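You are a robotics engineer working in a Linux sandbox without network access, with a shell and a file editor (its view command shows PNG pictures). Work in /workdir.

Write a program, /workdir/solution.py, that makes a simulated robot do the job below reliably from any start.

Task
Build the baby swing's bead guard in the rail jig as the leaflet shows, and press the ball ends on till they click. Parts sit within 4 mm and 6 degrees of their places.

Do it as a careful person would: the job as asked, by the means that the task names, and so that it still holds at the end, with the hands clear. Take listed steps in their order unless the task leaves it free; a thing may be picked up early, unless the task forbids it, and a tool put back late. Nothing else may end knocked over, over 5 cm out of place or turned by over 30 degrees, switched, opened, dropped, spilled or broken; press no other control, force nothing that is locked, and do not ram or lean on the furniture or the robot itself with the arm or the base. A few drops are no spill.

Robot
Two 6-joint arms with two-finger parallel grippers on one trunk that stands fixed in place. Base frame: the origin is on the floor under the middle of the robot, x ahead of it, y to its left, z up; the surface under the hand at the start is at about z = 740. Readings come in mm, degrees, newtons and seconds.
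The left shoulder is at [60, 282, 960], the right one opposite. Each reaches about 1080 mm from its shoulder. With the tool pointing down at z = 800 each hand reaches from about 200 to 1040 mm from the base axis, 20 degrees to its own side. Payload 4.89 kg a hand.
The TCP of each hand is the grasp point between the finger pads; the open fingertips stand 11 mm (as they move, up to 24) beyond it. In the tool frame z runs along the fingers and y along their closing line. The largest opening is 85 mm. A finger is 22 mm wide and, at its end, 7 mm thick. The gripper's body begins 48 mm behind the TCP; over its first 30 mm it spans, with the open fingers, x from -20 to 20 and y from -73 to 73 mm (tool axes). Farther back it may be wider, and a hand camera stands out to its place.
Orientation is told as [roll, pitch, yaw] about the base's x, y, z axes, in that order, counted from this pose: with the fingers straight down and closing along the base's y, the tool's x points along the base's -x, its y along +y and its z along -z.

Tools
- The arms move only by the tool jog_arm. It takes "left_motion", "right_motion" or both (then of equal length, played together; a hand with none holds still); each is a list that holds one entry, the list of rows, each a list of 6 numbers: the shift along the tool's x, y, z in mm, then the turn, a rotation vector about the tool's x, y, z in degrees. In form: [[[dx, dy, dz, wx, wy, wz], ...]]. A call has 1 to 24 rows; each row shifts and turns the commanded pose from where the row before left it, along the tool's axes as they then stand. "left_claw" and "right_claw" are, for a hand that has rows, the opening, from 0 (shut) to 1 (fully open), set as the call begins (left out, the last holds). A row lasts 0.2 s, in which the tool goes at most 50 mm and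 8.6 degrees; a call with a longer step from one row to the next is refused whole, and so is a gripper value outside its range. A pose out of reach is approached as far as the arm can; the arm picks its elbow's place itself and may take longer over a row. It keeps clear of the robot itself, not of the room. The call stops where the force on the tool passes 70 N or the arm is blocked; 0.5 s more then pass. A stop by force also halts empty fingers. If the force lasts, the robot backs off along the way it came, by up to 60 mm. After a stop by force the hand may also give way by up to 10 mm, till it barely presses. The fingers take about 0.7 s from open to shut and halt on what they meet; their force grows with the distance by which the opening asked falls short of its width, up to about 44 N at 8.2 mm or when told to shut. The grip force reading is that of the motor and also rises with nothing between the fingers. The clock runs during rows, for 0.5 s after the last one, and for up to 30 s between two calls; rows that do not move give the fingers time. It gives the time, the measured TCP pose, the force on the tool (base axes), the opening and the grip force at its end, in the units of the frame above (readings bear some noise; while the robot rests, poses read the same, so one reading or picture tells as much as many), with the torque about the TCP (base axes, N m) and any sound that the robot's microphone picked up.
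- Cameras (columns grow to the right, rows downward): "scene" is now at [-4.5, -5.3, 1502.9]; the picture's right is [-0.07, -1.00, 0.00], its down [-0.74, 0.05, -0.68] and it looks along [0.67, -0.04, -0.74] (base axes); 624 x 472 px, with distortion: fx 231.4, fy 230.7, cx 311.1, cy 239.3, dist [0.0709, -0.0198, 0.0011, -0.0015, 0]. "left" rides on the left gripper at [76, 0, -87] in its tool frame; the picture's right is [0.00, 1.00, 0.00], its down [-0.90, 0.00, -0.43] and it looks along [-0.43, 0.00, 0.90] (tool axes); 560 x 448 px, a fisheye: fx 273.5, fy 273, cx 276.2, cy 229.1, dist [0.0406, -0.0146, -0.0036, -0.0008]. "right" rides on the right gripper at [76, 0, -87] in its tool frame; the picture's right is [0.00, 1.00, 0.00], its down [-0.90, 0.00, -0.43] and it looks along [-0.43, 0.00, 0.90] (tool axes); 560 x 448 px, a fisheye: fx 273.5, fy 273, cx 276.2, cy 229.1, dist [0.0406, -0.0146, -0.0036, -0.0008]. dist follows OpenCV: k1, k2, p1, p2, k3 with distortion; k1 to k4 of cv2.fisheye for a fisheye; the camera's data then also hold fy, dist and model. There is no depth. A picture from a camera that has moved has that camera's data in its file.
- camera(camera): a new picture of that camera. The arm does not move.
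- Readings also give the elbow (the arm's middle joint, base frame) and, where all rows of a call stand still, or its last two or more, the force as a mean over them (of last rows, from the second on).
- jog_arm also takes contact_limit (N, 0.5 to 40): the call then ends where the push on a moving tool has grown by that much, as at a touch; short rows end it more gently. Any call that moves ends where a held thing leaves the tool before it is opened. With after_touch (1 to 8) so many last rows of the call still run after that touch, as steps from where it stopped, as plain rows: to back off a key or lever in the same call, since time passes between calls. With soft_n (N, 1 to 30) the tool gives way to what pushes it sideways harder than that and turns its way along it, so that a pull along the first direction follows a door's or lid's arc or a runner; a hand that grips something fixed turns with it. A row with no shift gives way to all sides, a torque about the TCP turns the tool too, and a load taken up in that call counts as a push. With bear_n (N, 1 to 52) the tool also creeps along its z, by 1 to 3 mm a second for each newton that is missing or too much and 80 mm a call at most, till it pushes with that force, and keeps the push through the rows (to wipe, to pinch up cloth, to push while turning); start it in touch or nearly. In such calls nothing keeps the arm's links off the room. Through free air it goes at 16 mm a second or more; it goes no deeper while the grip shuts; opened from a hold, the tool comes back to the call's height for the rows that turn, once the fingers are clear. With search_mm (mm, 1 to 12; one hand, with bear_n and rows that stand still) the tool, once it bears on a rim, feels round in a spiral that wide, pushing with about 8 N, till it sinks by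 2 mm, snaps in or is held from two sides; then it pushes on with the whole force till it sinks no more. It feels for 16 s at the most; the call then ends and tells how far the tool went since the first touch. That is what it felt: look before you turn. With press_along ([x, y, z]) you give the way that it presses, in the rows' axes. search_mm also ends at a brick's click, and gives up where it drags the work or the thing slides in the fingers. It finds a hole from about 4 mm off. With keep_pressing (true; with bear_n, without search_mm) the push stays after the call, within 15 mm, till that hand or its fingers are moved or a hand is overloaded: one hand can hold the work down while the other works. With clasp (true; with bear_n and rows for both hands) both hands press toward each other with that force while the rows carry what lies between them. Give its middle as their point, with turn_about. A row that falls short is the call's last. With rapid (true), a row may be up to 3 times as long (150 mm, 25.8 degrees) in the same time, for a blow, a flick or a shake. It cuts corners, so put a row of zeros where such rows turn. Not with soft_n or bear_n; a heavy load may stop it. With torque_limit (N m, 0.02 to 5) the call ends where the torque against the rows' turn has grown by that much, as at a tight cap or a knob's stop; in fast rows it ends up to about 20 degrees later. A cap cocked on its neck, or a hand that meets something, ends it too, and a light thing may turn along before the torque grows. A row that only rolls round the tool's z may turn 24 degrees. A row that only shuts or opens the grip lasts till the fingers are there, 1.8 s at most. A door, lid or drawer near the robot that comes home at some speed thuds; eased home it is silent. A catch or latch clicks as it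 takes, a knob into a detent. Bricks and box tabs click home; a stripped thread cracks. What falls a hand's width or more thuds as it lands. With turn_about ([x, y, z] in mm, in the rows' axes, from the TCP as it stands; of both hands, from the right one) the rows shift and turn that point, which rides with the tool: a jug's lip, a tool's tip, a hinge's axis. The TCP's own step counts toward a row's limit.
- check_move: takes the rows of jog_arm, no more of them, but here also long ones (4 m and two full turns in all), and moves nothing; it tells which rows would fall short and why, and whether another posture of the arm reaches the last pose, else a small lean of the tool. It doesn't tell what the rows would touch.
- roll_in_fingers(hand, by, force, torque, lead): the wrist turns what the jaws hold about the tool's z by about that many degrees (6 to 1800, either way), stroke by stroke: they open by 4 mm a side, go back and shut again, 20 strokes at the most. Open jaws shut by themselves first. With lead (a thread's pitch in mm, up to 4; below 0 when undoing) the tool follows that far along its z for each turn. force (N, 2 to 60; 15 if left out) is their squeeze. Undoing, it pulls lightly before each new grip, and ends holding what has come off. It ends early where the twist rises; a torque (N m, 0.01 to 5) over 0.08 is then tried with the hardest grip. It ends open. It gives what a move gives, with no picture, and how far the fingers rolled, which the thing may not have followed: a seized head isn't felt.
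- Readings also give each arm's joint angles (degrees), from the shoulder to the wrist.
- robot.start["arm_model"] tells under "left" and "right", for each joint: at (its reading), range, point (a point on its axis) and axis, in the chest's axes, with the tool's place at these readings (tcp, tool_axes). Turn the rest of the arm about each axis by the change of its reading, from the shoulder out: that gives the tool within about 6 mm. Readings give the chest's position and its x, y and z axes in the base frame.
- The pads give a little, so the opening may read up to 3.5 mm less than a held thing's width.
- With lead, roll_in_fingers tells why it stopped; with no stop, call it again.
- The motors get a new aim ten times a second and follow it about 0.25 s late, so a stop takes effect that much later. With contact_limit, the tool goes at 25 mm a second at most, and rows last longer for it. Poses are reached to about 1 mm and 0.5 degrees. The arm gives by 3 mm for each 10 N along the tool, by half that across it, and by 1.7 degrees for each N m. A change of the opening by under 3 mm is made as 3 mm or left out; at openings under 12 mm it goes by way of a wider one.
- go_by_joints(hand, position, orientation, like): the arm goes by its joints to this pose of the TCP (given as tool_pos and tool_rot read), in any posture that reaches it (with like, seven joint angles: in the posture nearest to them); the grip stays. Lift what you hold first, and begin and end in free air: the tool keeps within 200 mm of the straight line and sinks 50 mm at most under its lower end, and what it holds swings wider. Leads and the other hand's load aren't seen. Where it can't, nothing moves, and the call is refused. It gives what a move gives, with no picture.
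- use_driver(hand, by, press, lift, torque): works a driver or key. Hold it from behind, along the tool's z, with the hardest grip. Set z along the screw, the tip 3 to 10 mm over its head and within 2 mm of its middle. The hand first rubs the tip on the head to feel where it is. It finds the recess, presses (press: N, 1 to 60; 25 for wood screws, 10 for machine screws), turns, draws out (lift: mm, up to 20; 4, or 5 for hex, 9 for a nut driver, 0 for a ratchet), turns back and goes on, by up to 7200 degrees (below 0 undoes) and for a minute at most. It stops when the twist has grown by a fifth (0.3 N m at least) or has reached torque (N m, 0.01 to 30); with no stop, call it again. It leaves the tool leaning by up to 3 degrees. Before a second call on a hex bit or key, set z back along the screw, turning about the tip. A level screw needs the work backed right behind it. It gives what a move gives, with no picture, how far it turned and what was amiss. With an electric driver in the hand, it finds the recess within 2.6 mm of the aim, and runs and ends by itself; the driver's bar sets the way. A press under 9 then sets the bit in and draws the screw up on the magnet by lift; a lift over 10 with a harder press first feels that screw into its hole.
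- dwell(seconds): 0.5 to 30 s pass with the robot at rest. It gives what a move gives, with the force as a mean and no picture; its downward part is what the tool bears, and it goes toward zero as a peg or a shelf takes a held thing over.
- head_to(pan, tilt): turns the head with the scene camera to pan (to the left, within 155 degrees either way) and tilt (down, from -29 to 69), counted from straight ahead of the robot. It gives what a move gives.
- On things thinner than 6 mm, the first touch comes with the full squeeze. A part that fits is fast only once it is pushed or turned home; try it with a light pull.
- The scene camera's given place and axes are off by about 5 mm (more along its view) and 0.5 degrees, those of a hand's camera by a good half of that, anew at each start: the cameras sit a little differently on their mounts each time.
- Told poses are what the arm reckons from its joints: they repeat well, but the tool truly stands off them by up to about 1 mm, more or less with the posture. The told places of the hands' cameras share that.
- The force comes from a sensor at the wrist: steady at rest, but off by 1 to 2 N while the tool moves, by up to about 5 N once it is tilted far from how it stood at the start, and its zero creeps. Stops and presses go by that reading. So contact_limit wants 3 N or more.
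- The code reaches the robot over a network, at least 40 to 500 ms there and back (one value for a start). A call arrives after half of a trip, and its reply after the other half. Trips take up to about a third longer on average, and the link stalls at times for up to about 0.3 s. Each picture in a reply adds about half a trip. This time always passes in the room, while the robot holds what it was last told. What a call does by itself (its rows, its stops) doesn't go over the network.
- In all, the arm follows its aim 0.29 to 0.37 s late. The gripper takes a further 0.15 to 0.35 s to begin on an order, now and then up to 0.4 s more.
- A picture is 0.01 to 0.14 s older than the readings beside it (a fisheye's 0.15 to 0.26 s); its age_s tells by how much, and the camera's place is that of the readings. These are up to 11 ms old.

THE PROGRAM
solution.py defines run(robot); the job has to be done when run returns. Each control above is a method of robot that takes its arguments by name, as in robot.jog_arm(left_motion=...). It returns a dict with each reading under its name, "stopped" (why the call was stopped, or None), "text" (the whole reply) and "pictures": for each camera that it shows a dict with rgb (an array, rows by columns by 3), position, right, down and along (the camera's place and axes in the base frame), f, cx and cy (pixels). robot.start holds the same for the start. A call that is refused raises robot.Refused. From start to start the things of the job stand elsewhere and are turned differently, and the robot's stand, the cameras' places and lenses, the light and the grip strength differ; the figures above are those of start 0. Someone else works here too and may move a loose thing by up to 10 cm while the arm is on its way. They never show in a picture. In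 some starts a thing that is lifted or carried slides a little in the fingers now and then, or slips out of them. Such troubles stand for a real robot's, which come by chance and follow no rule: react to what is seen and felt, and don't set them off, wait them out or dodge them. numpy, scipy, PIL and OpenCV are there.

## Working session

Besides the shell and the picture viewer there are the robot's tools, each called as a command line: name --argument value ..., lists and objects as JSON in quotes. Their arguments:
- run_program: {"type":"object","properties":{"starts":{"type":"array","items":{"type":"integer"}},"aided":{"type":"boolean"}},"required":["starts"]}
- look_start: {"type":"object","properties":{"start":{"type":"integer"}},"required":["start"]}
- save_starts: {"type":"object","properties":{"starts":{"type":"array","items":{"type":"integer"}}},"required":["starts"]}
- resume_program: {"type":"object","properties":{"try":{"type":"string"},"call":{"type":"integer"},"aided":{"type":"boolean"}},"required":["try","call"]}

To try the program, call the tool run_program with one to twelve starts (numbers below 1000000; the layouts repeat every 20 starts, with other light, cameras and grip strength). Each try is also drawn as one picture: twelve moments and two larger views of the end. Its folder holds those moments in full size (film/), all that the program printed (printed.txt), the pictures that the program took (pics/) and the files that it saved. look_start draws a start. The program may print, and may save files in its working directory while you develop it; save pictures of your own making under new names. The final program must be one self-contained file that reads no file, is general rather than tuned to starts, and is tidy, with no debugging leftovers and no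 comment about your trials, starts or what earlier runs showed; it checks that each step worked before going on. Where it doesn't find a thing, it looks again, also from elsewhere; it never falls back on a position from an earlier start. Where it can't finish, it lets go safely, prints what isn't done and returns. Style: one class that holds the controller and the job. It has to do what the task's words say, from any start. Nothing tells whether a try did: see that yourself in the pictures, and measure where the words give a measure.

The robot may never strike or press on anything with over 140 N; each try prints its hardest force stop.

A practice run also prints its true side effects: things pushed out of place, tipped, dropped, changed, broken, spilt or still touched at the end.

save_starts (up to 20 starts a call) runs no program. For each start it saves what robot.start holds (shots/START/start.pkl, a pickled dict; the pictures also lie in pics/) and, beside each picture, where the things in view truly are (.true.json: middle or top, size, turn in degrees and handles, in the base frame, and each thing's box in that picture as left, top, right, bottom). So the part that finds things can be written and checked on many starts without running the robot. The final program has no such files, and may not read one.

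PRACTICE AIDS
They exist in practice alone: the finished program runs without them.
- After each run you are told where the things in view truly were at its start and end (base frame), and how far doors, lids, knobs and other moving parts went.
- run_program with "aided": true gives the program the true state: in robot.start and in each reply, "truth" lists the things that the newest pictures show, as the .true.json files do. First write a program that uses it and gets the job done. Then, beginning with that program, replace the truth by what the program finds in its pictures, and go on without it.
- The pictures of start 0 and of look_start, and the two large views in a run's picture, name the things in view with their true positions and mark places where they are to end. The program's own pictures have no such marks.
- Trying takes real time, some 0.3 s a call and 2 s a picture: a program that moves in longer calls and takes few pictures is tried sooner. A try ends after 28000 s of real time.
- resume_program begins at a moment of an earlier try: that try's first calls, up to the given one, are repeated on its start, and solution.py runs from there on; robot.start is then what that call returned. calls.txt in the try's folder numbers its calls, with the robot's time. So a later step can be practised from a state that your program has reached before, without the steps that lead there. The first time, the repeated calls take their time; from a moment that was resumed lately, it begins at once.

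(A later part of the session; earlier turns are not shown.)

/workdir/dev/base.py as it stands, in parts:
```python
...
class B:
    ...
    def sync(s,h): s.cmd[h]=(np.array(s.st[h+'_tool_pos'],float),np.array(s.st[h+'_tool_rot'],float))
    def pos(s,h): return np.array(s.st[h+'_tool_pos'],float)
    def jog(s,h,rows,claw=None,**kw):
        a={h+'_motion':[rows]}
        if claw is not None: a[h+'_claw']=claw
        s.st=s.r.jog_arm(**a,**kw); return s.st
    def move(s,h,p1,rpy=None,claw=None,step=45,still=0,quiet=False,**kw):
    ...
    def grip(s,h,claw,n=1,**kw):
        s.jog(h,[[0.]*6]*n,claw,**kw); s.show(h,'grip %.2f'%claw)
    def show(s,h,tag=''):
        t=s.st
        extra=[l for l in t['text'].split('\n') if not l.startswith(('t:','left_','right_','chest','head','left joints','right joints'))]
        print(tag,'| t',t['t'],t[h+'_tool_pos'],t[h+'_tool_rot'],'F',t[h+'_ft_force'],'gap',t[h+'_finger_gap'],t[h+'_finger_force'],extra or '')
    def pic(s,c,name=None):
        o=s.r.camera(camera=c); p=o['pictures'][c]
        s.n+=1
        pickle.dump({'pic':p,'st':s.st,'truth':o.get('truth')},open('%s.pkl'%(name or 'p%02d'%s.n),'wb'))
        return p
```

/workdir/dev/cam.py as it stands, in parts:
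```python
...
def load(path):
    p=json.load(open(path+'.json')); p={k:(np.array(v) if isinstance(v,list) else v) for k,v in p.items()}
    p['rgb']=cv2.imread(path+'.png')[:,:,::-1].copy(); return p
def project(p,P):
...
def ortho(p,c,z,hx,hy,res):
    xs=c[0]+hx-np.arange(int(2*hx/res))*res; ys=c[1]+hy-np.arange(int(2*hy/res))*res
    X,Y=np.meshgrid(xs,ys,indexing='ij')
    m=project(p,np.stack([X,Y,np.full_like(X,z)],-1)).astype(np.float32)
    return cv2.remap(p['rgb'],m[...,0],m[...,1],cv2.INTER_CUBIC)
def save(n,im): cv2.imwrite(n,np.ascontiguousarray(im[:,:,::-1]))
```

View /workdir/v.png

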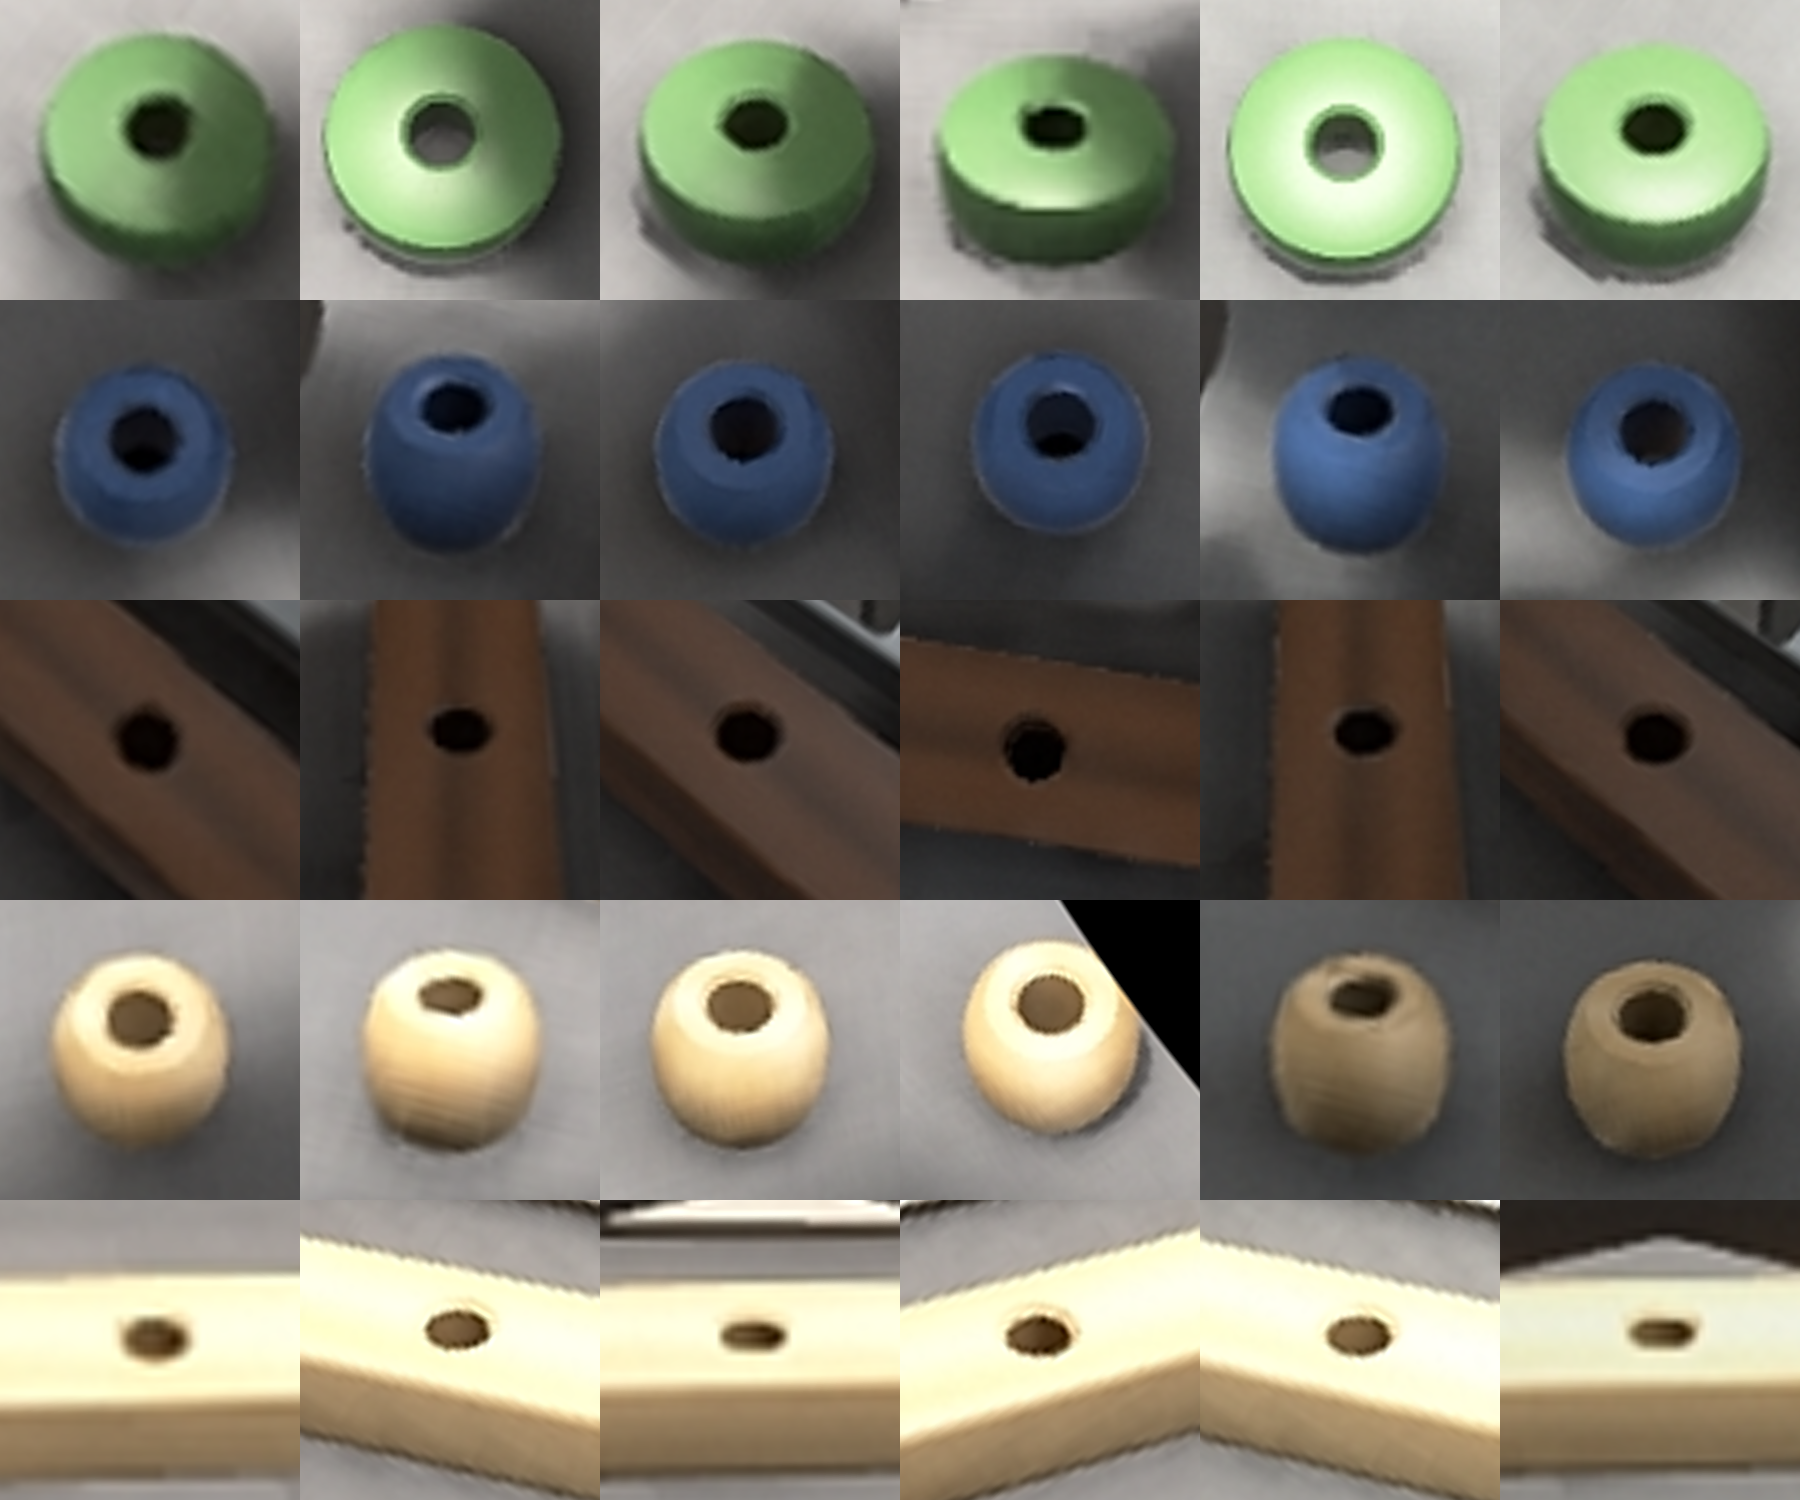

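```bash
cd /workdir; cat > dev/truth.py <<'EOF'
import json
def truth(s):
    th={}
    for c in ['scene','left','right']:
        for t in json.load(open(f'/workdir/shots/{s}/pics/000_{c}.true.json'))['things']:
            th[(t['name'],tuple(t['centre']))]=t
    return list(th.values())
EOF
python3 -c "
import sys; sys.path.insert(0,'dev')
from cam import *; from truth import truth
res={}
zs=set()
for s in range(20):
    d=pickle.load(open(f'shots/{s}/start.pkl','rb')); T=truth(s)
    zs|={t['foot_top_z'][0] for t in T}
    pale=[t for t in T if 'pale' in t['name']][0]['centre']
    for c in ('scene','left','right'):
        p=d['pictures'][c]; im=p['rgb'].astype(float)
        X,Y=np.meshgrid(np.linspace(pale[0]-350,pale[0],30),np.linspace(pale[1]-250,pale[1]+200,30))
        uv=project(p,np.stack([X,Y,X*0+740],-1)).reshape(-1,2).round().astype(int)
        ok=(uv[:,0]>=0)&(uv[:,0]<im.shape[1])&(uv[:,1]>=0)&(uv[:,1]<(300 if c!='scene' else 470))
        col=im[uv[ok,1],uv[ok,0]]; col=col[col.sum(1)>100]
        L=np.log(col+10); w=np.median(L-L.mean(1,keepdims=True),0)
        def ch(col):
            L=np.log(col+10)-w; return np.stack([L[...,0]-L[...,1],(L[...,0]+L[...,1])/2-L[...,2]],-1)
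        res.setdefault('white',[]).append([w[0]-w[1],(w[0]+w[1])/2-w[2],np.median(col)])
        for t in T:
            if 'spindle' in t['name']: continue
            P=np.array(t['centre'],float)
            if 'rail' in t['name']: a=np.radians(t['yaw']); P+=40*np.array([np.cos(a),np.sin(a),0])
            u,v=project(p,P)
            if not(10<u<im.shape[1]-10 and 10<v<(250 if c!='scene' else 460)) or (c!='scene' and np.hypot(u-276,v-229)>270): continue
            r=max(1,int(9*p['f']/np.linalg.norm(P-p['position'])))
            q=im[int(v+.5)-r:int(v+.5)+r+1,int(u+.5)-r:int(u+.5)+r+1].reshape(-1,3)
            res.setdefault(t['name']+('S' if c=='scene' else ''),[]).append([*np.median(ch(q),0),np.median(q.mean(1))/np.median(col)])
print(zs)
for k,v in sorted(res.items()):
    v=np.array(v); hue=np.degrees(np.arctan2(v[:,1],v[:,0])); sat=np.hypot(v[:,0],v[:,1])
    print('%-20s'%k,len(v),'hue',np.percentile(hue,[0,5,50,95,100]).round(0),'sat',np.percentile(sat,[0,5,50,95,100]).round(2),'val',np.percentile(v[:,2],[0,5,50,95,100]).round(2))
"
```

```text
{740.0, 748.0}
blue barrel bead     64 hue [-125. -122. -119. -116.   62.] sat [0.19 0.3  0.51 0.59 0.61] val [0.38 0.42 0.71 1.   1.07]
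blue barrel beadS    60 hue [-121. -120. -118.   36.  104.] sat [0.01 0.02 0.43 0.54 0.56] val [0.33 0.36 0.66 0.96 1.03]
dark bottom rail     35 hue [44. 49. 51. 54. 55.] sat [0.2  0.33 0.43 0.53 0.54] val [0.53 0.58 0.81 0.94 0.97]
dark bottom railS    20 hue [46. 47. 50. 53. 53.] sat [0.23 0.26 0.32 0.46 0.46] val [0.31 0.44 0.87 1.04 1.09]
green disc bead      50 hue [ 87. 132. 138. 142. 145.] sat [0.22 0.26 0.33 0.38 0.39] val [0.41 0.61 0.97 1.13 1.35]
green disc beadS     40 hue [ 93. 131. 139. 144. 148.] sat [0.05 0.26 0.29 0.33 0.36] val [0.47 0.51 0.89 1.22 1.23]
pale top rail        14 hue [-95.  12.  81. 114. 118.] sat [0.04 0.05 0.15 0.3  0.32] val [1.24 1.25 1.38 1.59 1.62]
pale top railS       20 hue [65. 65. 68. 72. 74.] sat [0.26 0.27 0.34 0.39 0.39] val [0.66 0.67 1.3  1.68 1.79]
plain barrel bead    67 hue [ 65.  67.  71.  80. 103.] sat [0.08 0.13 0.31 0.41 0.43] val [0.8  0.89 1.16 1.44 1.68]
plain barrel beadS   60 hue [57. 62. 67. 71. 74.] sat [0.06 0.16 0.33 0.39 0.42] val [0.49 0.7  0.97 1.34 1.62]
red cube bead        71 hue [36. 37. 39. 40. 42.] sat [0.43 0.57 0.81 0.95 0.98] val [0.46 0.52 0.77 0.97 1.11]
red cube beadS       60 hue [29. 34. 37. 39. 52.] sat [0.09 0.34 0.73 0.92 0.95] val [0.28 0.31 0.64 1.   1.24]
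white                60 hue [-176. -150.  -19.  124.  179.] sat [0.   0.01 0.04 0.12 0.18] val [ 96.   111.85 154.5  192.1  197.  ]
yellow disc bead     26 hue [72. 76. 81. 90. 90.] sat [0.22 0.33 0.63 0.92 0.97] val [0.96 1.05 1.16 1.44 1.54]
yellow disc beadS    20 hue [70. 72. 75. 79. 82.] sat [0.61 0.64 0.77 0.97 0.99] val [0.67 0.87 1.24 1.58 1.64]
```

```bash
cd /workdir; cat > dev/fit1.py <<'EOF'
import sys; sys.path.insert(0,'/workdir/dev')
from cam import *; from truth import truth
from scipy.spatial.transform import Rotation as Rot
from scipy.optimize import least_squares
def revolve(prof,n=48):
    a=np.arange(n)*2*np.pi/n
    return np.array([[r*np.cos(t),r*np.sin(t),z] for r,z in prof for t in a])
def barrel(rm,re,h): return revolve([(rm-(rm-re)*s*s,h*s) for s in np.linspace(-1,1,9)])
def rbox(size,r):
    d=revolve([(r*np.cos(t),r*np.sin(t)) for t in np.radians([-90,-60,-30,0,30,60,90])],12)
    return np.array([p+(np.array(size)/2-r)*[sx,sy,sz] for sx in(-1,1) for sy in(-1,1) for sz in(-1,1) for p in d if p[0]*sx>-1e-6 and p[1]*sy>-1e-6 and p[2]*sz>-1e-6])
def outline(p,V,n=60):
    D=V-p['position']; a=D.mean(0); a/=np.linalg.norm(a)
    e1=np.cross(a,[.3,.1,.2]); e1/=np.linalg.norm(e1); e2=np.cross(a,e1)
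    q=np.stack([D@e1,D@e2],-1)/(D@a)[:,None]
    h=cv2.convexHull((q*1000).astype(np.float32),returnPoints=False).ravel(); h=np.append(h,h[0])
    s=np.concatenate([[0],np.cumsum(np.linalg.norm(np.diff(q[h],axis=0),axis=1))])
    t=(np.arange(n)+.5)*s[-1]/n
    at=lambda t: np.stack([np.interp(t,s,V[h,k]) for k in range(3)],-1)
    P=at(t); uv=project(p,P); tg=project(p,at(t+s[-1]/n*.3))-project(p,at(t-s[-1]/n*.3))
    N=np.stack([tg[:,1],-tg[:,0]],-1); N/=np.linalg.norm(N,axis=1,keepdims=True)
    if np.mean(np.sum((uv-uv.mean(0))*N,1))<0: N=-N
    return P,uv,N
def feat(p):
    if 'feat' not in p:
        im=p['rgb'].astype(np.float32); R,G,B=im[...,0],im[...,1],im[...,2]
        p['feat']=np.dstack([R-G,(R+G)/2-B,(R+G+B)/3])
    return p['feat']
def edges(p,uv,N,hue,rng,lam):
    t=np.arange(-rng-1,rng+1.01,.25); T=np.stack([-N[:,1],N[:,0]],-1)
    F=0
    for o in(-.7,0,.7):
        m=(uv[:,None]+t[None,:,None]*N[:,None]+o*T[:,None]).astype(np.float32)
        F=F+cv2.remap(feat(p),m[...,0],m[...,1],cv2.INTER_CUBIC)/3
    g=(F[:,:-6]-F[:,6:]); t=t[3:-3]
    c=g[...,0]*np.cos(np.radians(hue))+g[...,1]*np.sin(np.radians(hue))
    sc=c+lam*np.abs(g[...,2])
    k=np.clip(sc.argmax(1),1,len(t)-2); i=np.arange(len(uv))
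    a,b,c=sc[i,k-1],sc[i,k],sc[i,k+1]
    return t[k]+.25*np.clip(.5*(a-c)/np.minimum(a-2*b+c,-1e-6),-1,1),b
SH={'green':(barrel(19.5,18,8),138),'yellow':(barrel(19.5,18,8),80),'blue':(barrel(14.5,11,13),-119),'plain':(barrel(14.5,11,13),70),'red':(rbox((26,26,26),3),39)}
def visible(uv): return (uv[:,0]>6)&(uv[:,0]<553)&(uv[:,1]>6)&(uv[:,1]<262)&(np.hypot(uv[:,0]-276,uv[:,1]-229)<280)
def measure(p,V,hue,lam):
    P,uv,N=outline(p,V)
    if not visible(uv).all(): return None
    sh=np.zeros(3)
    A=np.c_[N,np.ones(len(N))]
    for rng in(8,4,2,2):
        d,w=edges(p,uv+sh[:2],N,hue,rng,lam); x=np.zeros(3)
        for it in range(6):
            r=d-A@x; W=np.sqrt(1/(1+(r/(rng/5))**2))
            x=np.linalg.lstsq(A*W[:,None],d*W,rcond=None)[0]
        sh[:2]+=x[:2]
    return sh[:2],x[2],np.median(np.abs(r))
def corrected(p,st,h,x):
    from base import rmat
    R=np.stack([p['right'],p['down'],p['along']],1)
    q=dict(p); q['position']=p['position']+R@x[:3]
    R=R@Rot.from_rotvec(x[3:6],degrees=True).as_matrix()
    q['right'],q['down'],q['along']=R.T; return q
def calib(run,s,h,lam,idx=range(12),verbose=False):
    T=[t for t in truth(s) if 'bead' in t['name']]
    D={i:pickle.load(open(f'{run}/{h}{i:02d}.pkl','rb')) for i in idx}
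    x=np.zeros(6); C=np.array([t['centre'] for t in T],float)
    for rep in range(2):
        obs=[]
        for i,d in D.items():
            q=corrected(d['pic'],d['st'],h,x)
            for j,t in enumerate(T):
                V,hue=SH[t['name'].split()[0]]
                V=Rot.from_euler('z',t['yaw'],degrees=True).apply(V)+C[j]
                if np.linalg.norm(C[j]-q['position'])>380: continue
                m=measure(q,V,hue,lam)
                if m and m[2]<.35: obs.append((i,j,project(q,C[j])+m[0],m[1],m[2]))
        def res(y):
            Q={i:corrected(d['pic'],d['st'],h,y[:6]) for i,d in D.items()}
            c=C.copy(); c[:,:2]+=y[6:].reshape(-1,2)
            return np.concatenate([np.concatenate([project(Q[i],c[j])-uv for i,j,uv,_,_ in obs]),y[6:]*.001])
        r=least_squares(res,np.r_[x,np.zeros(2*len(T))],loss='soft_l1',f_scale=.3)
        x=r.x[:6]; C[:,:2]+=r.x[6:].reshape(-1,2)
    e=r.fun[:2*len(obs)].reshape(-1,2)
    print(h,lam,'n',len(obs),'x',x.round(2),'rms',e.std(0).round(3),'sd',np.sqrt(np.diag(np.linalg.inv(r.jac.T@r.jac)))[:6].round(2)*e.std().round(1))
    if verbose:
        for (i,j,uv,g,m),ee in zip(obs,e): print(i,T[j]['name'][:6],j,uv.round(0),'grow %.2f mad %.2f'%(g,m),ee.round(2))
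        print((C-[t['centre'] for t in T])[:,:2].round(1).tolist())
    return x,C
if __name__=='__main__':
    for h in('right','left'):
        for lam in(0,.3,1): calib('runs/005_start0',0,h,lam)
        calib('runs/005_start0',0,h,.3,range(9))
        calib('runs/005_start0',0,h,.3,range(9,12))
    calib('runs/005_start0',0,'right',.3,verbose=True)
EOF
python3 dev/fit1.py
```

```text
right 0 n 32 x [ 1.71  0.35  1.57 -0.12 -0.2   0.13] rms [0.22  0.146] sd [0.226 0.2   0.216 0.048 0.04  0.034]
right 0.3 n 30 x [ 1.36  0.39  1.12 -0.15 -0.15  0.16] rms [0.23  0.162] sd [0.236 0.212 0.212 0.05  0.042 0.036]
right 1 n 26 x [ 1.16  0.52  0.5  -0.15 -0.12  0.13] rms [0.39 0.27] sd [0.471 0.333 0.501 0.081 0.09  0.087]
right 0.3 n 24 x [ 1.39 -0.21  1.02 -0.27 -0.15  0.14] rms [0.226 0.14 ] sd [0.37  0.43  0.258 0.094 0.058 0.042]
right 0.3 n 6 x [ 2.14 -0.32  0.56 -0.39 -0.38  0.06] rms [0. 0.] sd [0. 0. 0. 0. 0. 0.]
left 0 n 34 x [ 0.97  1.59 -0.87  0.29 -0.01 -0.11] rms [0.248 0.169] sd [0.22  0.232 0.184 0.052 0.04  0.032]
left 0.3 n 35 x [ 1.01  1.6  -1.03  0.28 -0.02 -0.11] rms [0.315 0.19 ] sd [0.417 0.357 0.291 0.081 0.072 0.057]
left 1 n 29 x [ 0.77  1.61 -0.93  0.26  0.05 -0.19] rms [0.341 0.301] sd [0.417 0.342 0.384 0.081 0.078 0.084]
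left 0.3 n 29 x [ 1.25  1.18 -1.1   0.2  -0.04 -0.16] rms [0.278 0.171] sd [0.378 0.414 0.294 0.092 0.062 0.044]
left 0.3 n 6 x [ 1.35  0.78 -1.77  0.1  -0.12 -0.12] rms [0. 0.] sd [0. 0. 0. 0. 0. 0.]
right 0.3 n 30 x [ 1.36  0.39  1.12 -0.15 -0.15  0.16] rms [0.23  0.162] sd [0.236 0.212 0.212 0.05  0.042 0.036]
0 green  0 [401.  94.] grow -0.14 mad 0.15 [-0.16  0.03]
0 blue b 1 [302.  66.] grow 0.27 mad 0.12 [-0.03  0.04]
1 blue b 1 [299. 209.] grow -0.05 mad 0.12 [0.01 0.02]
1 blue b 11 [330. 145.] grow -0.14 mad 0.19 [-0.06  0.25]
2 plain  5 [382. 178.] grow -0.03 mad 0.13 [0.47 0.16]
2 blue b 9 [329. 191.] grow -0.13 mad 0.14 [ 0.15 -0.21]
3 plain  5 [392.  39.] grow -0.03 mad 0.12 [-0.29 -0.09]
3 blue b 9 [335.  47.] grow -0.04 mad 0.16 [-0.21 -0.24]
4 green  0 [161. 184.] grow -0.21 mad 0.20 [-0.02 -0.35]
4 blue b 1 [ 65. 173.] grow -0.17 mad 0.20 [ 0.02 -0.06]
4 yellow 4 [475. 144.] grow -0.26 mad 0.12 [ 0.04 -0.12]
4 plain  5 [415. 122.] grow -0.06 mad 0.21 [-0.23 -0.4 ]
4 blue b 9 [347. 135.] grow -0.12 mad 0.18 [-0.28  0.  ]
4 red cu 10 [480. 212.] grow -0.27 mad 0.28 [ 0.15 -0.12]
4 blue b 11 [77. 97.] grow -0.14 mad 0.22 [ 0.1  -0.09]
5 plain  5 [287.  23.] grow 0.28 mad 0.10 [ 0.13 -0.06]
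5 red cu 6 [497. 143.] grow -0.23 mad 0.25 [-0. -0.]
5 blue b 9 [266.  97.] grow -0.15 mad 0.23 [0.35 0.01]
6 yellow 4 [118.  32.] grow -0.28 mad 0.13 [ 0.03 -0.07]
6 plain  5 [144. 104.] grow 0.22 mad 0.14 [0.16 0.09]
6 blue b 9 [197. 151.] grow -0.38 mad 0.26 [-0.06  0.22]
7 blue b 9 [348. 215.] grow -0.03 mad 0.20 [0.28 0.05]
8 green  0 [342.  75.] grow -0.84 mad 0.26 [-0.73  0.35]
8 blue b 11 [466.  72.] grow -0.12 mad 0.23 [0.14 0.02]
10 green  0 [126. 211.] grow -0.39 mad 0.21 [-0.37  0.12]
10 yellow 4 [525. 161.] grow -0.37 mad 0.16 [-0.07  0.03]
10 plain  5 [462. 132.] grow 0.10 mad 0.26 [0.23 0.08]
10 blue b 9 [375. 148.] grow 0.34 mad 0.25 [-0.03  0.17]
10 red cu 10 [523. 242.] grow -0.27 mad 0.27 [-0.14  0.08]
11 blue b 9 [200. 119.] grow -0.08 mad 0.25 [ 0.08 -0.14]
[[-0.4, 0.2], [-0.0, 0.6], [0.0, 0.0], [0.0, 0.0], [0.4, 0.8], [0.1, 0.2], [0.3, 0.5], [0.0, 0.0], [0.0, 0.0], [0.1, 0.1], [0.1, 0.5], [0.7, 0.2]]
```

```bash
cd /workdir; cat > dev/meas1.py <<'EOF'
from fit1 import *
X={'right':np.array([1.5,0.35,1.3,-.14,-.17,.15]),'left':np.array([1.0,1.6,-.95,.28,-.01,-.11])}
def pk(n):
    d=pickle.load(open('/workdir/runs/005_start0/%s.pkl'%n,'rb')); return corrected(d['pic'],None,None,X[n[:-2]])
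def grid(o,c,hx,hy,res,step=10):
    o=o.copy()
    for x in range(int(np.ceil((c[0]-hx)/step)*step),int(c[0]+hx),step):
        v=int(round((c[0]+hx-x)/res)); cv2.putText(o,str(x),(0,v),0,.4,(255,0,0),1); o[min(v,len(o)-1),::4]=(255,0,0)
    for y in range(int(np.ceil((c[1]-hy)/step)*step),int(c[1]+hy),step):
        u=int(round((c[1]+hy-y)/res)); cv2.putText(o,str(y),(u,12),0,.4,(255,0,0),1); o[::4,min(u,o.shape[1]-1)]=(255,0,0)
    return o
if __name__=='__main__':
    rows=[]
    for c,names in(((748,-150),('right03','right09','left09')),((748,110),('right03','right11','left11'))):
        rows.append(np.hstack([grid(ortho(pk(n),c,762,42,38,.125),c,42,38,.125) for n in names]))
    save('/workdir/v.png',np.vstack(rows))
EOF
cd dev; python3 meas1.py
```

```text
(no output)
```

View /workdir/v.png

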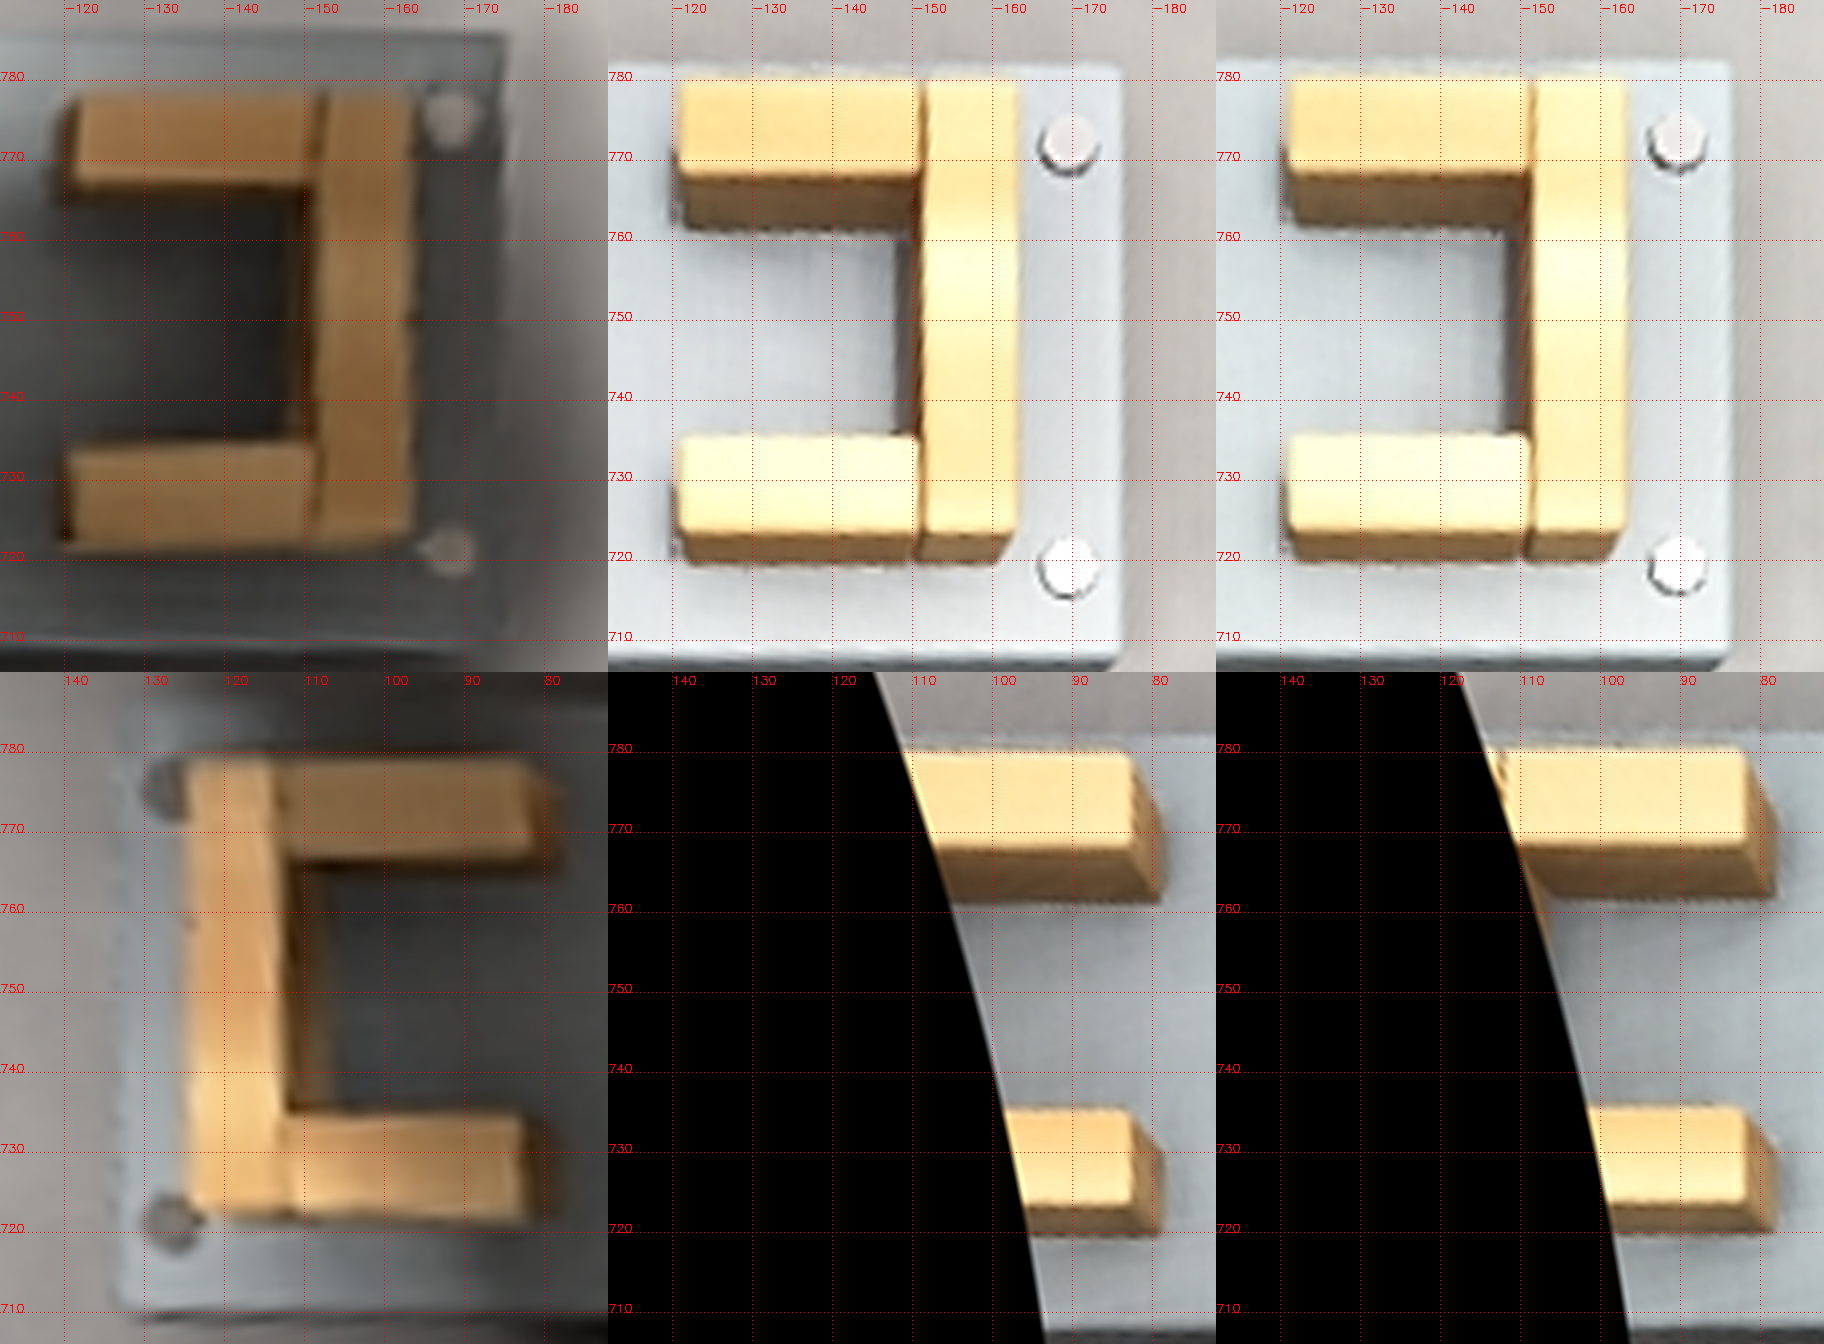

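```bash
cd /workdir; cat > dev/meas2.py <<'EOF'
from meas1 import *
def outline2(p,parts,spacing=2.5):
    C=p['position']; a=np.vstack(parts).mean(0)-C; a/=np.linalg.norm(a)
    e1=np.cross(a,[.3,.1,.2]); e1/=np.linalg.norm(e1); e2=np.cross(a,e1)
    qs=[(273*np.stack([(V-C)@e1,(V-C)@e2],-1)/((V-C)@a)[:,None]).astype(np.float32) for V in parts]
    hs=[cv2.convexHull(q,returnPoints=False).ravel() for q in qs]
    I,J,W=[],[],[]; off=0
    for k,(q,h) in enumerate(zip(qs,hs)):
        h=np.append(h,h[0]); L=np.linalg.norm(np.diff(q[h],axis=0),axis=1); s=np.r_[0,np.cumsum(L)]
        n=int(s[-1]/spacing)+8; t=(np.arange(n)+.5)*s[-1]/n
        e=np.searchsorted(s,t)-1; w=(t-s[e])/L[e]
        pt=q[h[e]]*(1-w[:,None])+q[h[e+1]]*w[:,None]
        keep=np.ones(n,bool)
        for m,(q2,h2) in enumerate(zip(qs,hs)):
            if m!=k: keep&=np.array([cv2.pointPolygonTest(q2[h2],(float(x),float(y)),True)<-1.5 for x,y in pt])
        I.append(h[e][keep]+off); J.append(h[e+1][keep]+off); W.append(w[keep]); off+=len(q)
    return np.concatenate(I),np.concatenate(J),np.concatenate(W)[:,None]
def fit(pics,model,x0,hue,lam=.3,rngs=(5,3,2,2,2),vis=visible):
    x=np.array(x0,float)
    for rng in rngs:
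        obs=[]; parts=model(x); V=np.vstack(parts)
        for p in pics:
            I,J,W=outline2(p,parts); P=V[I]*(1-W)+V[J]*W; uv=project(p,P)
            tg=project(p,P+(V[J]-V[I])*.01)-uv; N=np.stack([tg[:,1],-tg[:,0]],-1); N/=np.linalg.norm(N,axis=1,keepdims=True)
            N=-N if SIGN<0 else N
            k=vis(uv)
            if k.sum()<5: continue
            d,w=edges(p,uv[k],N[k],hue,rng,lam); obs.append((p,I[k],J[k],W[k],N[k],uv[k]+d[:,None]*N[k]))
        def res(y):
            V=np.vstack(model(y))
            return np.concatenate([np.sum((project(p,V[I]*(1-W)+V[J]*W)-t)*N,1) for p,I,J,W,N,t in obs])
        r=least_squares(res,x,loss='cauchy',f_scale=rng/6); x=r.x
    print('n',len(r.fun),'mad %.2f'%np.median(abs(r.fun)),x.round(2).tolist())
    return x
SIGN=1
def box(x0,x1,y0,y1,z0,z1): return np.array([[x,y,z] for x in(x0,x1) for y in(y0,y1) for z in(z0,z1)],float)
def place(parts,x,y,yaw): 
    R=Rot.from_euler('z',yaw,degrees=True).as_matrix(); return [V@R.T+[x,y,0] for V in parts]
if __name__=='__main__':
  for h in('right','left'):
    pics=[pk('%s%02d'%(h,i)) for i in range(12)]
    def jig(q):
        x,y,yaw,zt,zp,hl,hw,t,l=q; P=[]
        for s in(-1,1):
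            P+=[box(s*hl,s*(hl+t),-hw-t,hw+t,zp,zt)]+[box(s*(hl-l),s*hl,u*hw,u*(hw+t),zp,zt) for u in(-1,1)]
        return place(P,x,y,yaw)
    fit(pics,jig,[750,-19,90,765,752,131,16,12,30],68)
    fit(pics,lambda q:place([rbox((q[3],q[4],q[5]),1)+[0,0,740+q[5]/2]],*q[:3]),[673,24,87,260,30,26],50)
    fit(pics,lambda q:place([rbox((q[3],q[4],q[5]),1)+[0,0,740+q[5]/2]],*q[:3]),[861,-54,92,260,30,20],70,lam=.5)
    fit(pics[2:],lambda q:place([rbox((q[3],q[3],26),q[4])+[0,0,753]],*q[:3]),[689,200,93,26,3],39)
    fit(pics[2:],lambda q:place([barrel(q[2],q[3],q[4]/2)+[0,0,740+q[4]/2]],*q[:2],0),[612,15,14.5,11,26],-119)
    fit(pics,lambda q:place([barrel(q[2],q[3],q[4]/2)+[0,0,740+q[4]/2]],*q[:2],0),[661,-177,19.5,18,16],138)
    if h=='right':
        for uv in [(205,259),(187,173)]:
            c=onz(load('/workdir/shots/0/pics/000_right'),np.array(uv,float),752)
            fit(pics,lambda q:place([revolve([(q[2]*np.cos(t),q[3]+q[2]*np.sin(t)) for t in np.radians(np.arange(-60,91,10))])],*q[:2],0),[*c[:2],13,752],50,rngs=(8,5,3,2,2))
        fit(pics,lambda q:place([box(-q[3]/2,q[3]/2,-q[4]/2,q[4]/2,740,q[5])],*q[:3]),[745,-266,-9,135,45,770],68,rngs=(8,8,5,3,2,2))
EOF
cd dev; python3 meas2.py; python3 -c "
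from meas1 import *
def crop(p,P,half,n=450):
    P=np.array(P,float); a=P-p['position']; a[2]=0; a/=np.linalg.norm(a)
    r=np.cross(a,[0,0,1.]); dn=np.array([0,0,-1.])
    u,v=np.meshgrid(np.linspace(-half,half,n),np.linspace(-half,half,n))
    m=project(p,P+u[...,None]*r+v[...,None]*dn).astype(np.float32)
    o=cv2.remap(p['rgb'],m[...,0],m[...,1],cv2.INTER_CUBIC)
    for k in range(0,n,n//6): o[k,::4]=(255,0,0); o[::4,k]=(255,0,0)
    return o
save('../v.png',np.hstack([crop(pk(n),(700,-259,885),15) for n in ('right09','right10','right07','right04')]))
print([pk(n)['position'] for n in ('right09','right10','right07','right04')])
"
```

```text
n 1281 mad 0.19 [750.31, -19.86, 90.03, 765.12, 752.45, 131.26, 16.17, 11.59, 29.88]
n 2148 mad 0.24 [673.75, 24.55, 86.65, 258.55, 29.47, 25.08]
n 1100 mad 0.13 [860.99, -54.48, 92.3, 257.83, 29.68, 19.86]
n 169 mad 0.20 [689.02, 200.09, 91.49, 25.23, 2.89]
n 393 mad 0.32 [612.21, 15.03, 14.42, 10.86, 25.95]
n 502 mad 0.35 [660.7, -176.83, 19.08, 18.06, 15.1]
n 61 mad 0.16 [797.66, -353.51, 13.5, 748.66]
n 165 mad 0.20 [666.42, -361.3, 13.81, 748.8]
n 581 mad 0.23 [745.1, -265.78, -8.6, 134.57, 49.88, 767.31]
n 1295 mad 0.22 [750.51, -20.09, 89.97, 765.21, 752.35, 131.36, 16.27, 11.42, 30.09]
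n 2245 mad 0.24 [673.97, 24.28, 86.61, 258.42, 29.39, 25.04]
n 1092 mad 0.17 [861.18, -54.64, 92.27, 257.93, 29.4, 20.21]
n 172 mad 0.19 [689.28, 199.56, 92.96, 24.78, 2.63]
n 393 mad 0.20 [612.32, 14.71, 14.36, 11.22, 26.3]
n 442 mad 0.26 [660.94, -176.83, 18.68, -9.74, 27.03]
[array([ 660.39827, -129.42877,  936.27621]), array([586.37181 , -52.301715, 936.171445]), array([ 622.73914, -118.38905, 1016.28098]), array([ 586.475765,  -52.300765, 1016.17633 ])]
```

View /workdir/v.png

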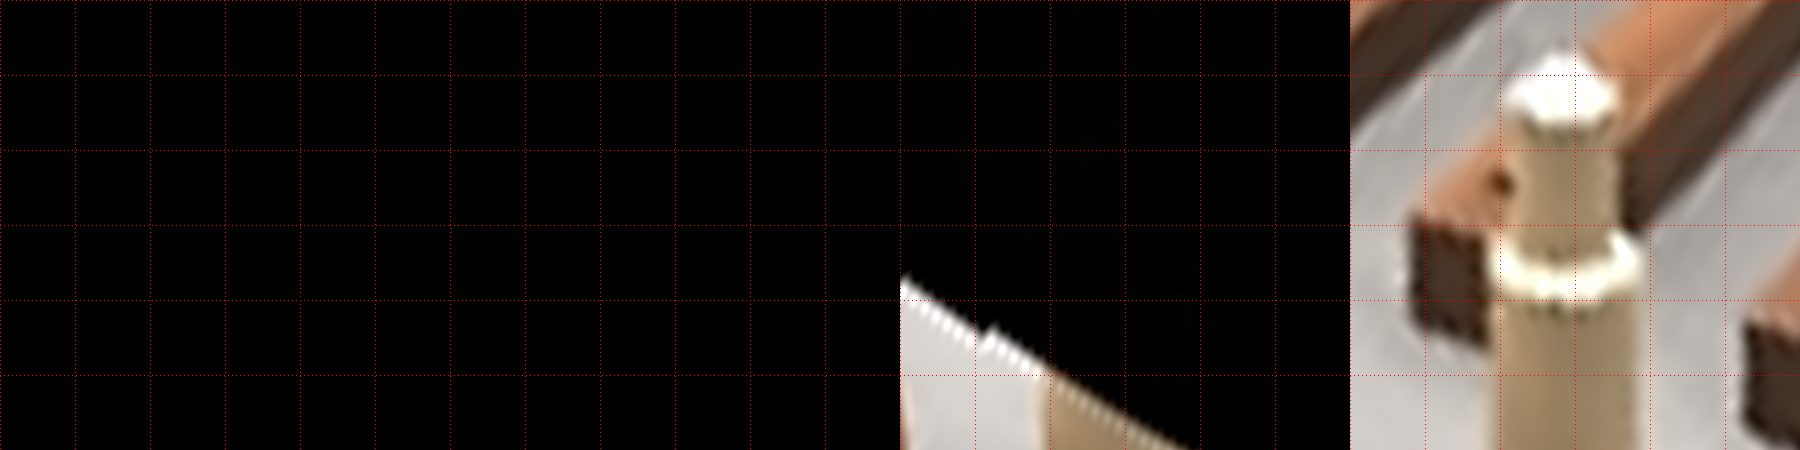

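```bash
cd /workdir; cat dev/base.py > solution.py; cat >> solution.py <<'EOF'
def run(robot):
    b=B(robot); h='right'
    b.move('left',[550,450,1050],(0,0,0))
    b.move(h,[674,24,1000],(0,0,86.65))
    b.move(h,[674,24,850],claw=.55)
    b.pic(h,'rail_above')
    b.move(h,[674,24,768],step=20)
    b.grip(h,0)
    b.pic(h,'rail_grip')
    b.move(h,[674,24,820],step=20)
    b.move(h,[750,-20.4,820],(0,0,90),still=2)
    b.pic(h,'rail_held')
    b.move(h,[750,-20.4,798],still=2)
    b.move(h,[750,-20.4,776],contact_limit=6,step=3)
    b.pic(h,'rail_in')
    b.grip(h,.55)
    b.move(h,[750,-20.4,950])
    b.pic(h,'rail_done')
    a=np.radians(-8.6); u=np.array([np.cos(a),np.sin(a),0])
    for k,(s,y) in enumerate(((-45,60),(0,-20),(45,-100))):
        c=np.array([745.1,-265.8,0])+s*u
        b.move(h,c+[0,0,950],(0,0,-8.6),claw=.4,still=2)
        b.pic(h,'sp%d_above'%k)
        b.move(h,c+[0,0,868],step=20)
        b.grip(h,0)
        b.pic(h,'sp%d_grip'%k)
        b.move(h,c+[0,0,930],step=15)
        b.move(h,[750,y,930],(0,0,0),still=2)
        b.pic(h,'sp%d_held'%k)
        b.move(h,[750,y,904],still=2)
        b.pic(h,'sp%d_low'%k)
        b.move(h,[750,y,870],contact_limit=5,step=3)
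        b.pic(h,'sp%d_in'%k)
        if b.pos(h)[2]>893:
            b.jog(h,[[0]*6]*2,bear_n=8,search_mm=3); b.show(h,'search'); b.sync(h)
            b.move(h,b.pos(h)*[1,1,0]+[0,0,870],contact_limit=5,step=3)
        b.move(h,b.pos(h)-[0,0,10],contact_limit=20,step=1)
        b.move(h,b.pos(h)+[0,0,4],still=2)
        b.grip(h,.4)
        b.move(h,b.pos(h)*[1,1,0]+[0,0,960],step=20)
        b.pic(h,'sp%d_done'%k)
EOF
```

```text
(no output)
```

run_program --starts '[0]' --aided true

```text
start 0: the program ran to its end; ended at 90 s after 67 calls; force stops 0; side effects: none; picture: runs/006_start0/film.png
truly, at the start (base frame, mm): dark bottom rail middle [673.0, 24.0, 753.0], turned -93.0 degrees; green disc bead middle [661.0, -177.0, 748.0], turned 57.0 degrees; blue barrel bead middle [637.0, -304.0, 753.0], turned -110.0 degrees; green disc bead middle [476.0, 209.0, 748.0], turned 24.0 degrees; plain barrel bead middle [753.0, 257.0, 753.0], turned 1.0 degrees; yellow disc bead middle [607.0, 173.0, 748.0], turned 5.0 degrees; plain barrel bead middle [593.0, 86.0, 753.0], turned 28.0 degrees; red cube bead middle [854.0, 127.0, 753.0], turned 47.0 degrees; plain barrel bead middle [780.0, 208.0, 753.0], turned 65.0 degrees; red cube bead middle [883.0, 245.0, 753.0], turned 68.0 degrees; blue barrel bead middle [612.0, 15.0, 753.0], turned -100.0 degrees; red cube bead middle [689.0, 200.0, 753.0], turned 93.0 degrees; blue barrel bead middle [552.0, -268.0, 753.0], turned 64.0 degrees; pale top rail middle [861.0, -54.0, 750.0], turned -88.0 degrees; guard spindle middle [700.0, -259.0, 821.0], turned -99.0 degrees; guard spindle middle [745.0, -266.0, 821.0], turned -99.0 degrees
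truly, at the end (base frame, mm): dark bottom rail middle [679.0, 24.0, 753.0], turned -96.0 degrees; green disc bead middle [661.0, -177.0, 748.0], turned 57.0 degrees; blue barrel bead middle [637.0, -304.0, 753.0], turned -110.0 degrees; green disc bead middle [476.0, 209.0, 748.0], turned 24.0 degrees; plain barrel bead middle [753.0, 257.0, 753.0], turned 1.0 degrees; yellow disc bead middle [607.0, 173.0, 748.0], turned 5.0 degrees; plain barrel bead middle [593.0, 86.0, 753.0], turned 28.0 degrees; red cube bead middle [854.0, 127.0, 753.0], turned 47.0 degrees; plain barrel bead middle [780.0, 208.0, 753.0], turned 65.0 degrees; red cube bead middle [883.0, 245.0, 753.0], turned 68.0 degrees; blue barrel bead middle [612.0, 15.0, 753.0], turned -100.0 degrees; red cube bead middle [689.0, 200.0, 753.0], turned 93.0 degrees; blue barrel bead middle [552.0, -268.0, 753.0], turned 64.0 degrees; pale top rail middle [861.0, -54.0, 750.0], turned -88.0 degrees; guard spindle middle [748.0, 61.0, 825.0], turned -90.0 degrees; guard spindle middle [749.0, -19.0, 825.0], turned -91.0 degrees
34.4 0.0 
move [ 745.1 -265.8  950. ] | t 48.5 [744.9, -265.5, 950.4] [-0.1, -0.2, -8.3] F [-0.9, 0.3, -0.1] gap 34.4 0.1 
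move [ 745.1 -265.8  868. ] | t 50.3 [745.4, -265.3, 868.7] [-0.2, -0.1, -8.3] F [-0.3, -0.1, 0.5] gap 34.4 0.2 
grip 0.00 | t 51.8 [745.3, -265.4, 868.5] [-0.2, -0.1, -8.3] F [-0.2, -0.4, 0.4] gap 9.9 43.9 
move [ 745.1 -265.8  930. ] | t 53.7 [745.3, -265.4, 930.5] [-0.2, -0.1, -8.3] F [-0.2, 0.0, -0.7] gap 9.9 43.8 
move [750. -20. 930.] | t 56.0 [749.4, -19.1, 930.3] [-0.1, 0.2, 0.1] F [0.2, -0.3, 0.0] gap 9.9 44.1 
move [750. -20. 904.] | t 57.5 [749.6, -19.4, 904.7] [-0.1, 0.1, 0.1] F [-0.1, -0.2, 0.5] gap 9.9 43.9 
move [750. -20. 870.] | t 60.8 [749.9, -19.4, 872.4] [-0.2, 0.2, 0.1] F [-0.6, -0.2, 3.6] gap 9.9 43.0 
move [749.9 -19.4 862.4] | t 63.2 [750.3, -18.9, 872.3] [-0.2, 0.0, 0.1] F [-1.2, -0.7, 17.2] gap 9.9 43.2 
move [750.3 -18.9 876.3] | t 64.5 [750.5, -18.8, 876.7] [-0.1, 0.2, 0.1] F [-0.4, 0.0, -0.2] gap 9.9 44.3 
grip 0.40 | t 66.0 [750.5, -18.9, 876.7] [-0.1, 0.2, 0.1] F [-0.7, -0.1, 0.0] gap 34.4 0.0 
move [750.5 -18.9 960. ] | t 67.7 [749.8, -18.7, 959.8] [-0.1, 0.0, 0.1] F [-0.2, 0.4, -0.1] gap 34.4 0.1 
move [ 789.6 -272.5  950. ] | t 70.2 [789.7, -272.3, 950.2] [0.1, 0.0, -8.6] F [-0.7, 0.1, 0.2] gap 34.4 0.1 
move [ 789.6 -272.5  868. ] | t 72.1 [789.9, -272.1, 867.9] [0.1, 0.0, -8.6] F [-0.1, -0.3, 0.1] gap 34.4 0.0 
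grip 0.00 | t 73.5 [790.0, -272.2, 867.8] [0.1, 0.0, -8.6] F [-0.1, -0.1, 0.1] gap 9.9 43.7 
move [ 789.6 -272.5  930. ] | t 75.4 [789.6, -272.2, 930.0] [0.1, 0.0, -8.6] F [-0.5, -0.4, -0.5] gap 9.9 43.9 
move [ 750. -100.  930.] | t 77.3 [750.1, -99.4, 929.7] [-0.1, -0.1, 0.1] F [-0.7, -0.1, 0.5] gap 9.9 44.2 
move [ 750. -100.  904.] | t 78.8 [749.8, -99.1, 904.1] [-0.2, -0.1, 0.1] F [-0.5, 0.1, 0.2] gap 9.9 44.5 
move [ 750. -100.  870.] | t 82.3 [749.7, -99.1, 872.0] [-0.2, -0.1, 0.1] F [0.0, 0.1, 1.0] gap 9.9 43.8 ["stopped in row 12 (right hand): the force on the tool changed by as much as was asked; the commanded pose now lies on the row's line, as far along as the tool got"]
move [749.7 -99.1 862. ] | t 85.2 [750.7, -99.1, 871.6] [-0.1, -0.3, 0.1] F [-1.3, 0.0, 19.8] gap 9.9 43.7 
move [750.7 -99.1 875.6] | t 86.5 [750.3, -99.3, 875.2] [-0.2, -0.1, 0.1] F [0.1, -0.5, -0.1] gap 9.9 44.2 
grip 0.40 | t 88.0 [750.4, -99.3, 875.3] [-0.2, -0.1, 0.1] F [-0.1, -0.5, 0.2] gap 34.4 0.0 
move [750.4 -99.3 960. ] | t 89.7 [750.4, -100.1, 959.5] [-0.2, -0.1, 0.1] F [-0.7, 0.1, -0.2] gap 34.4 0.0
```

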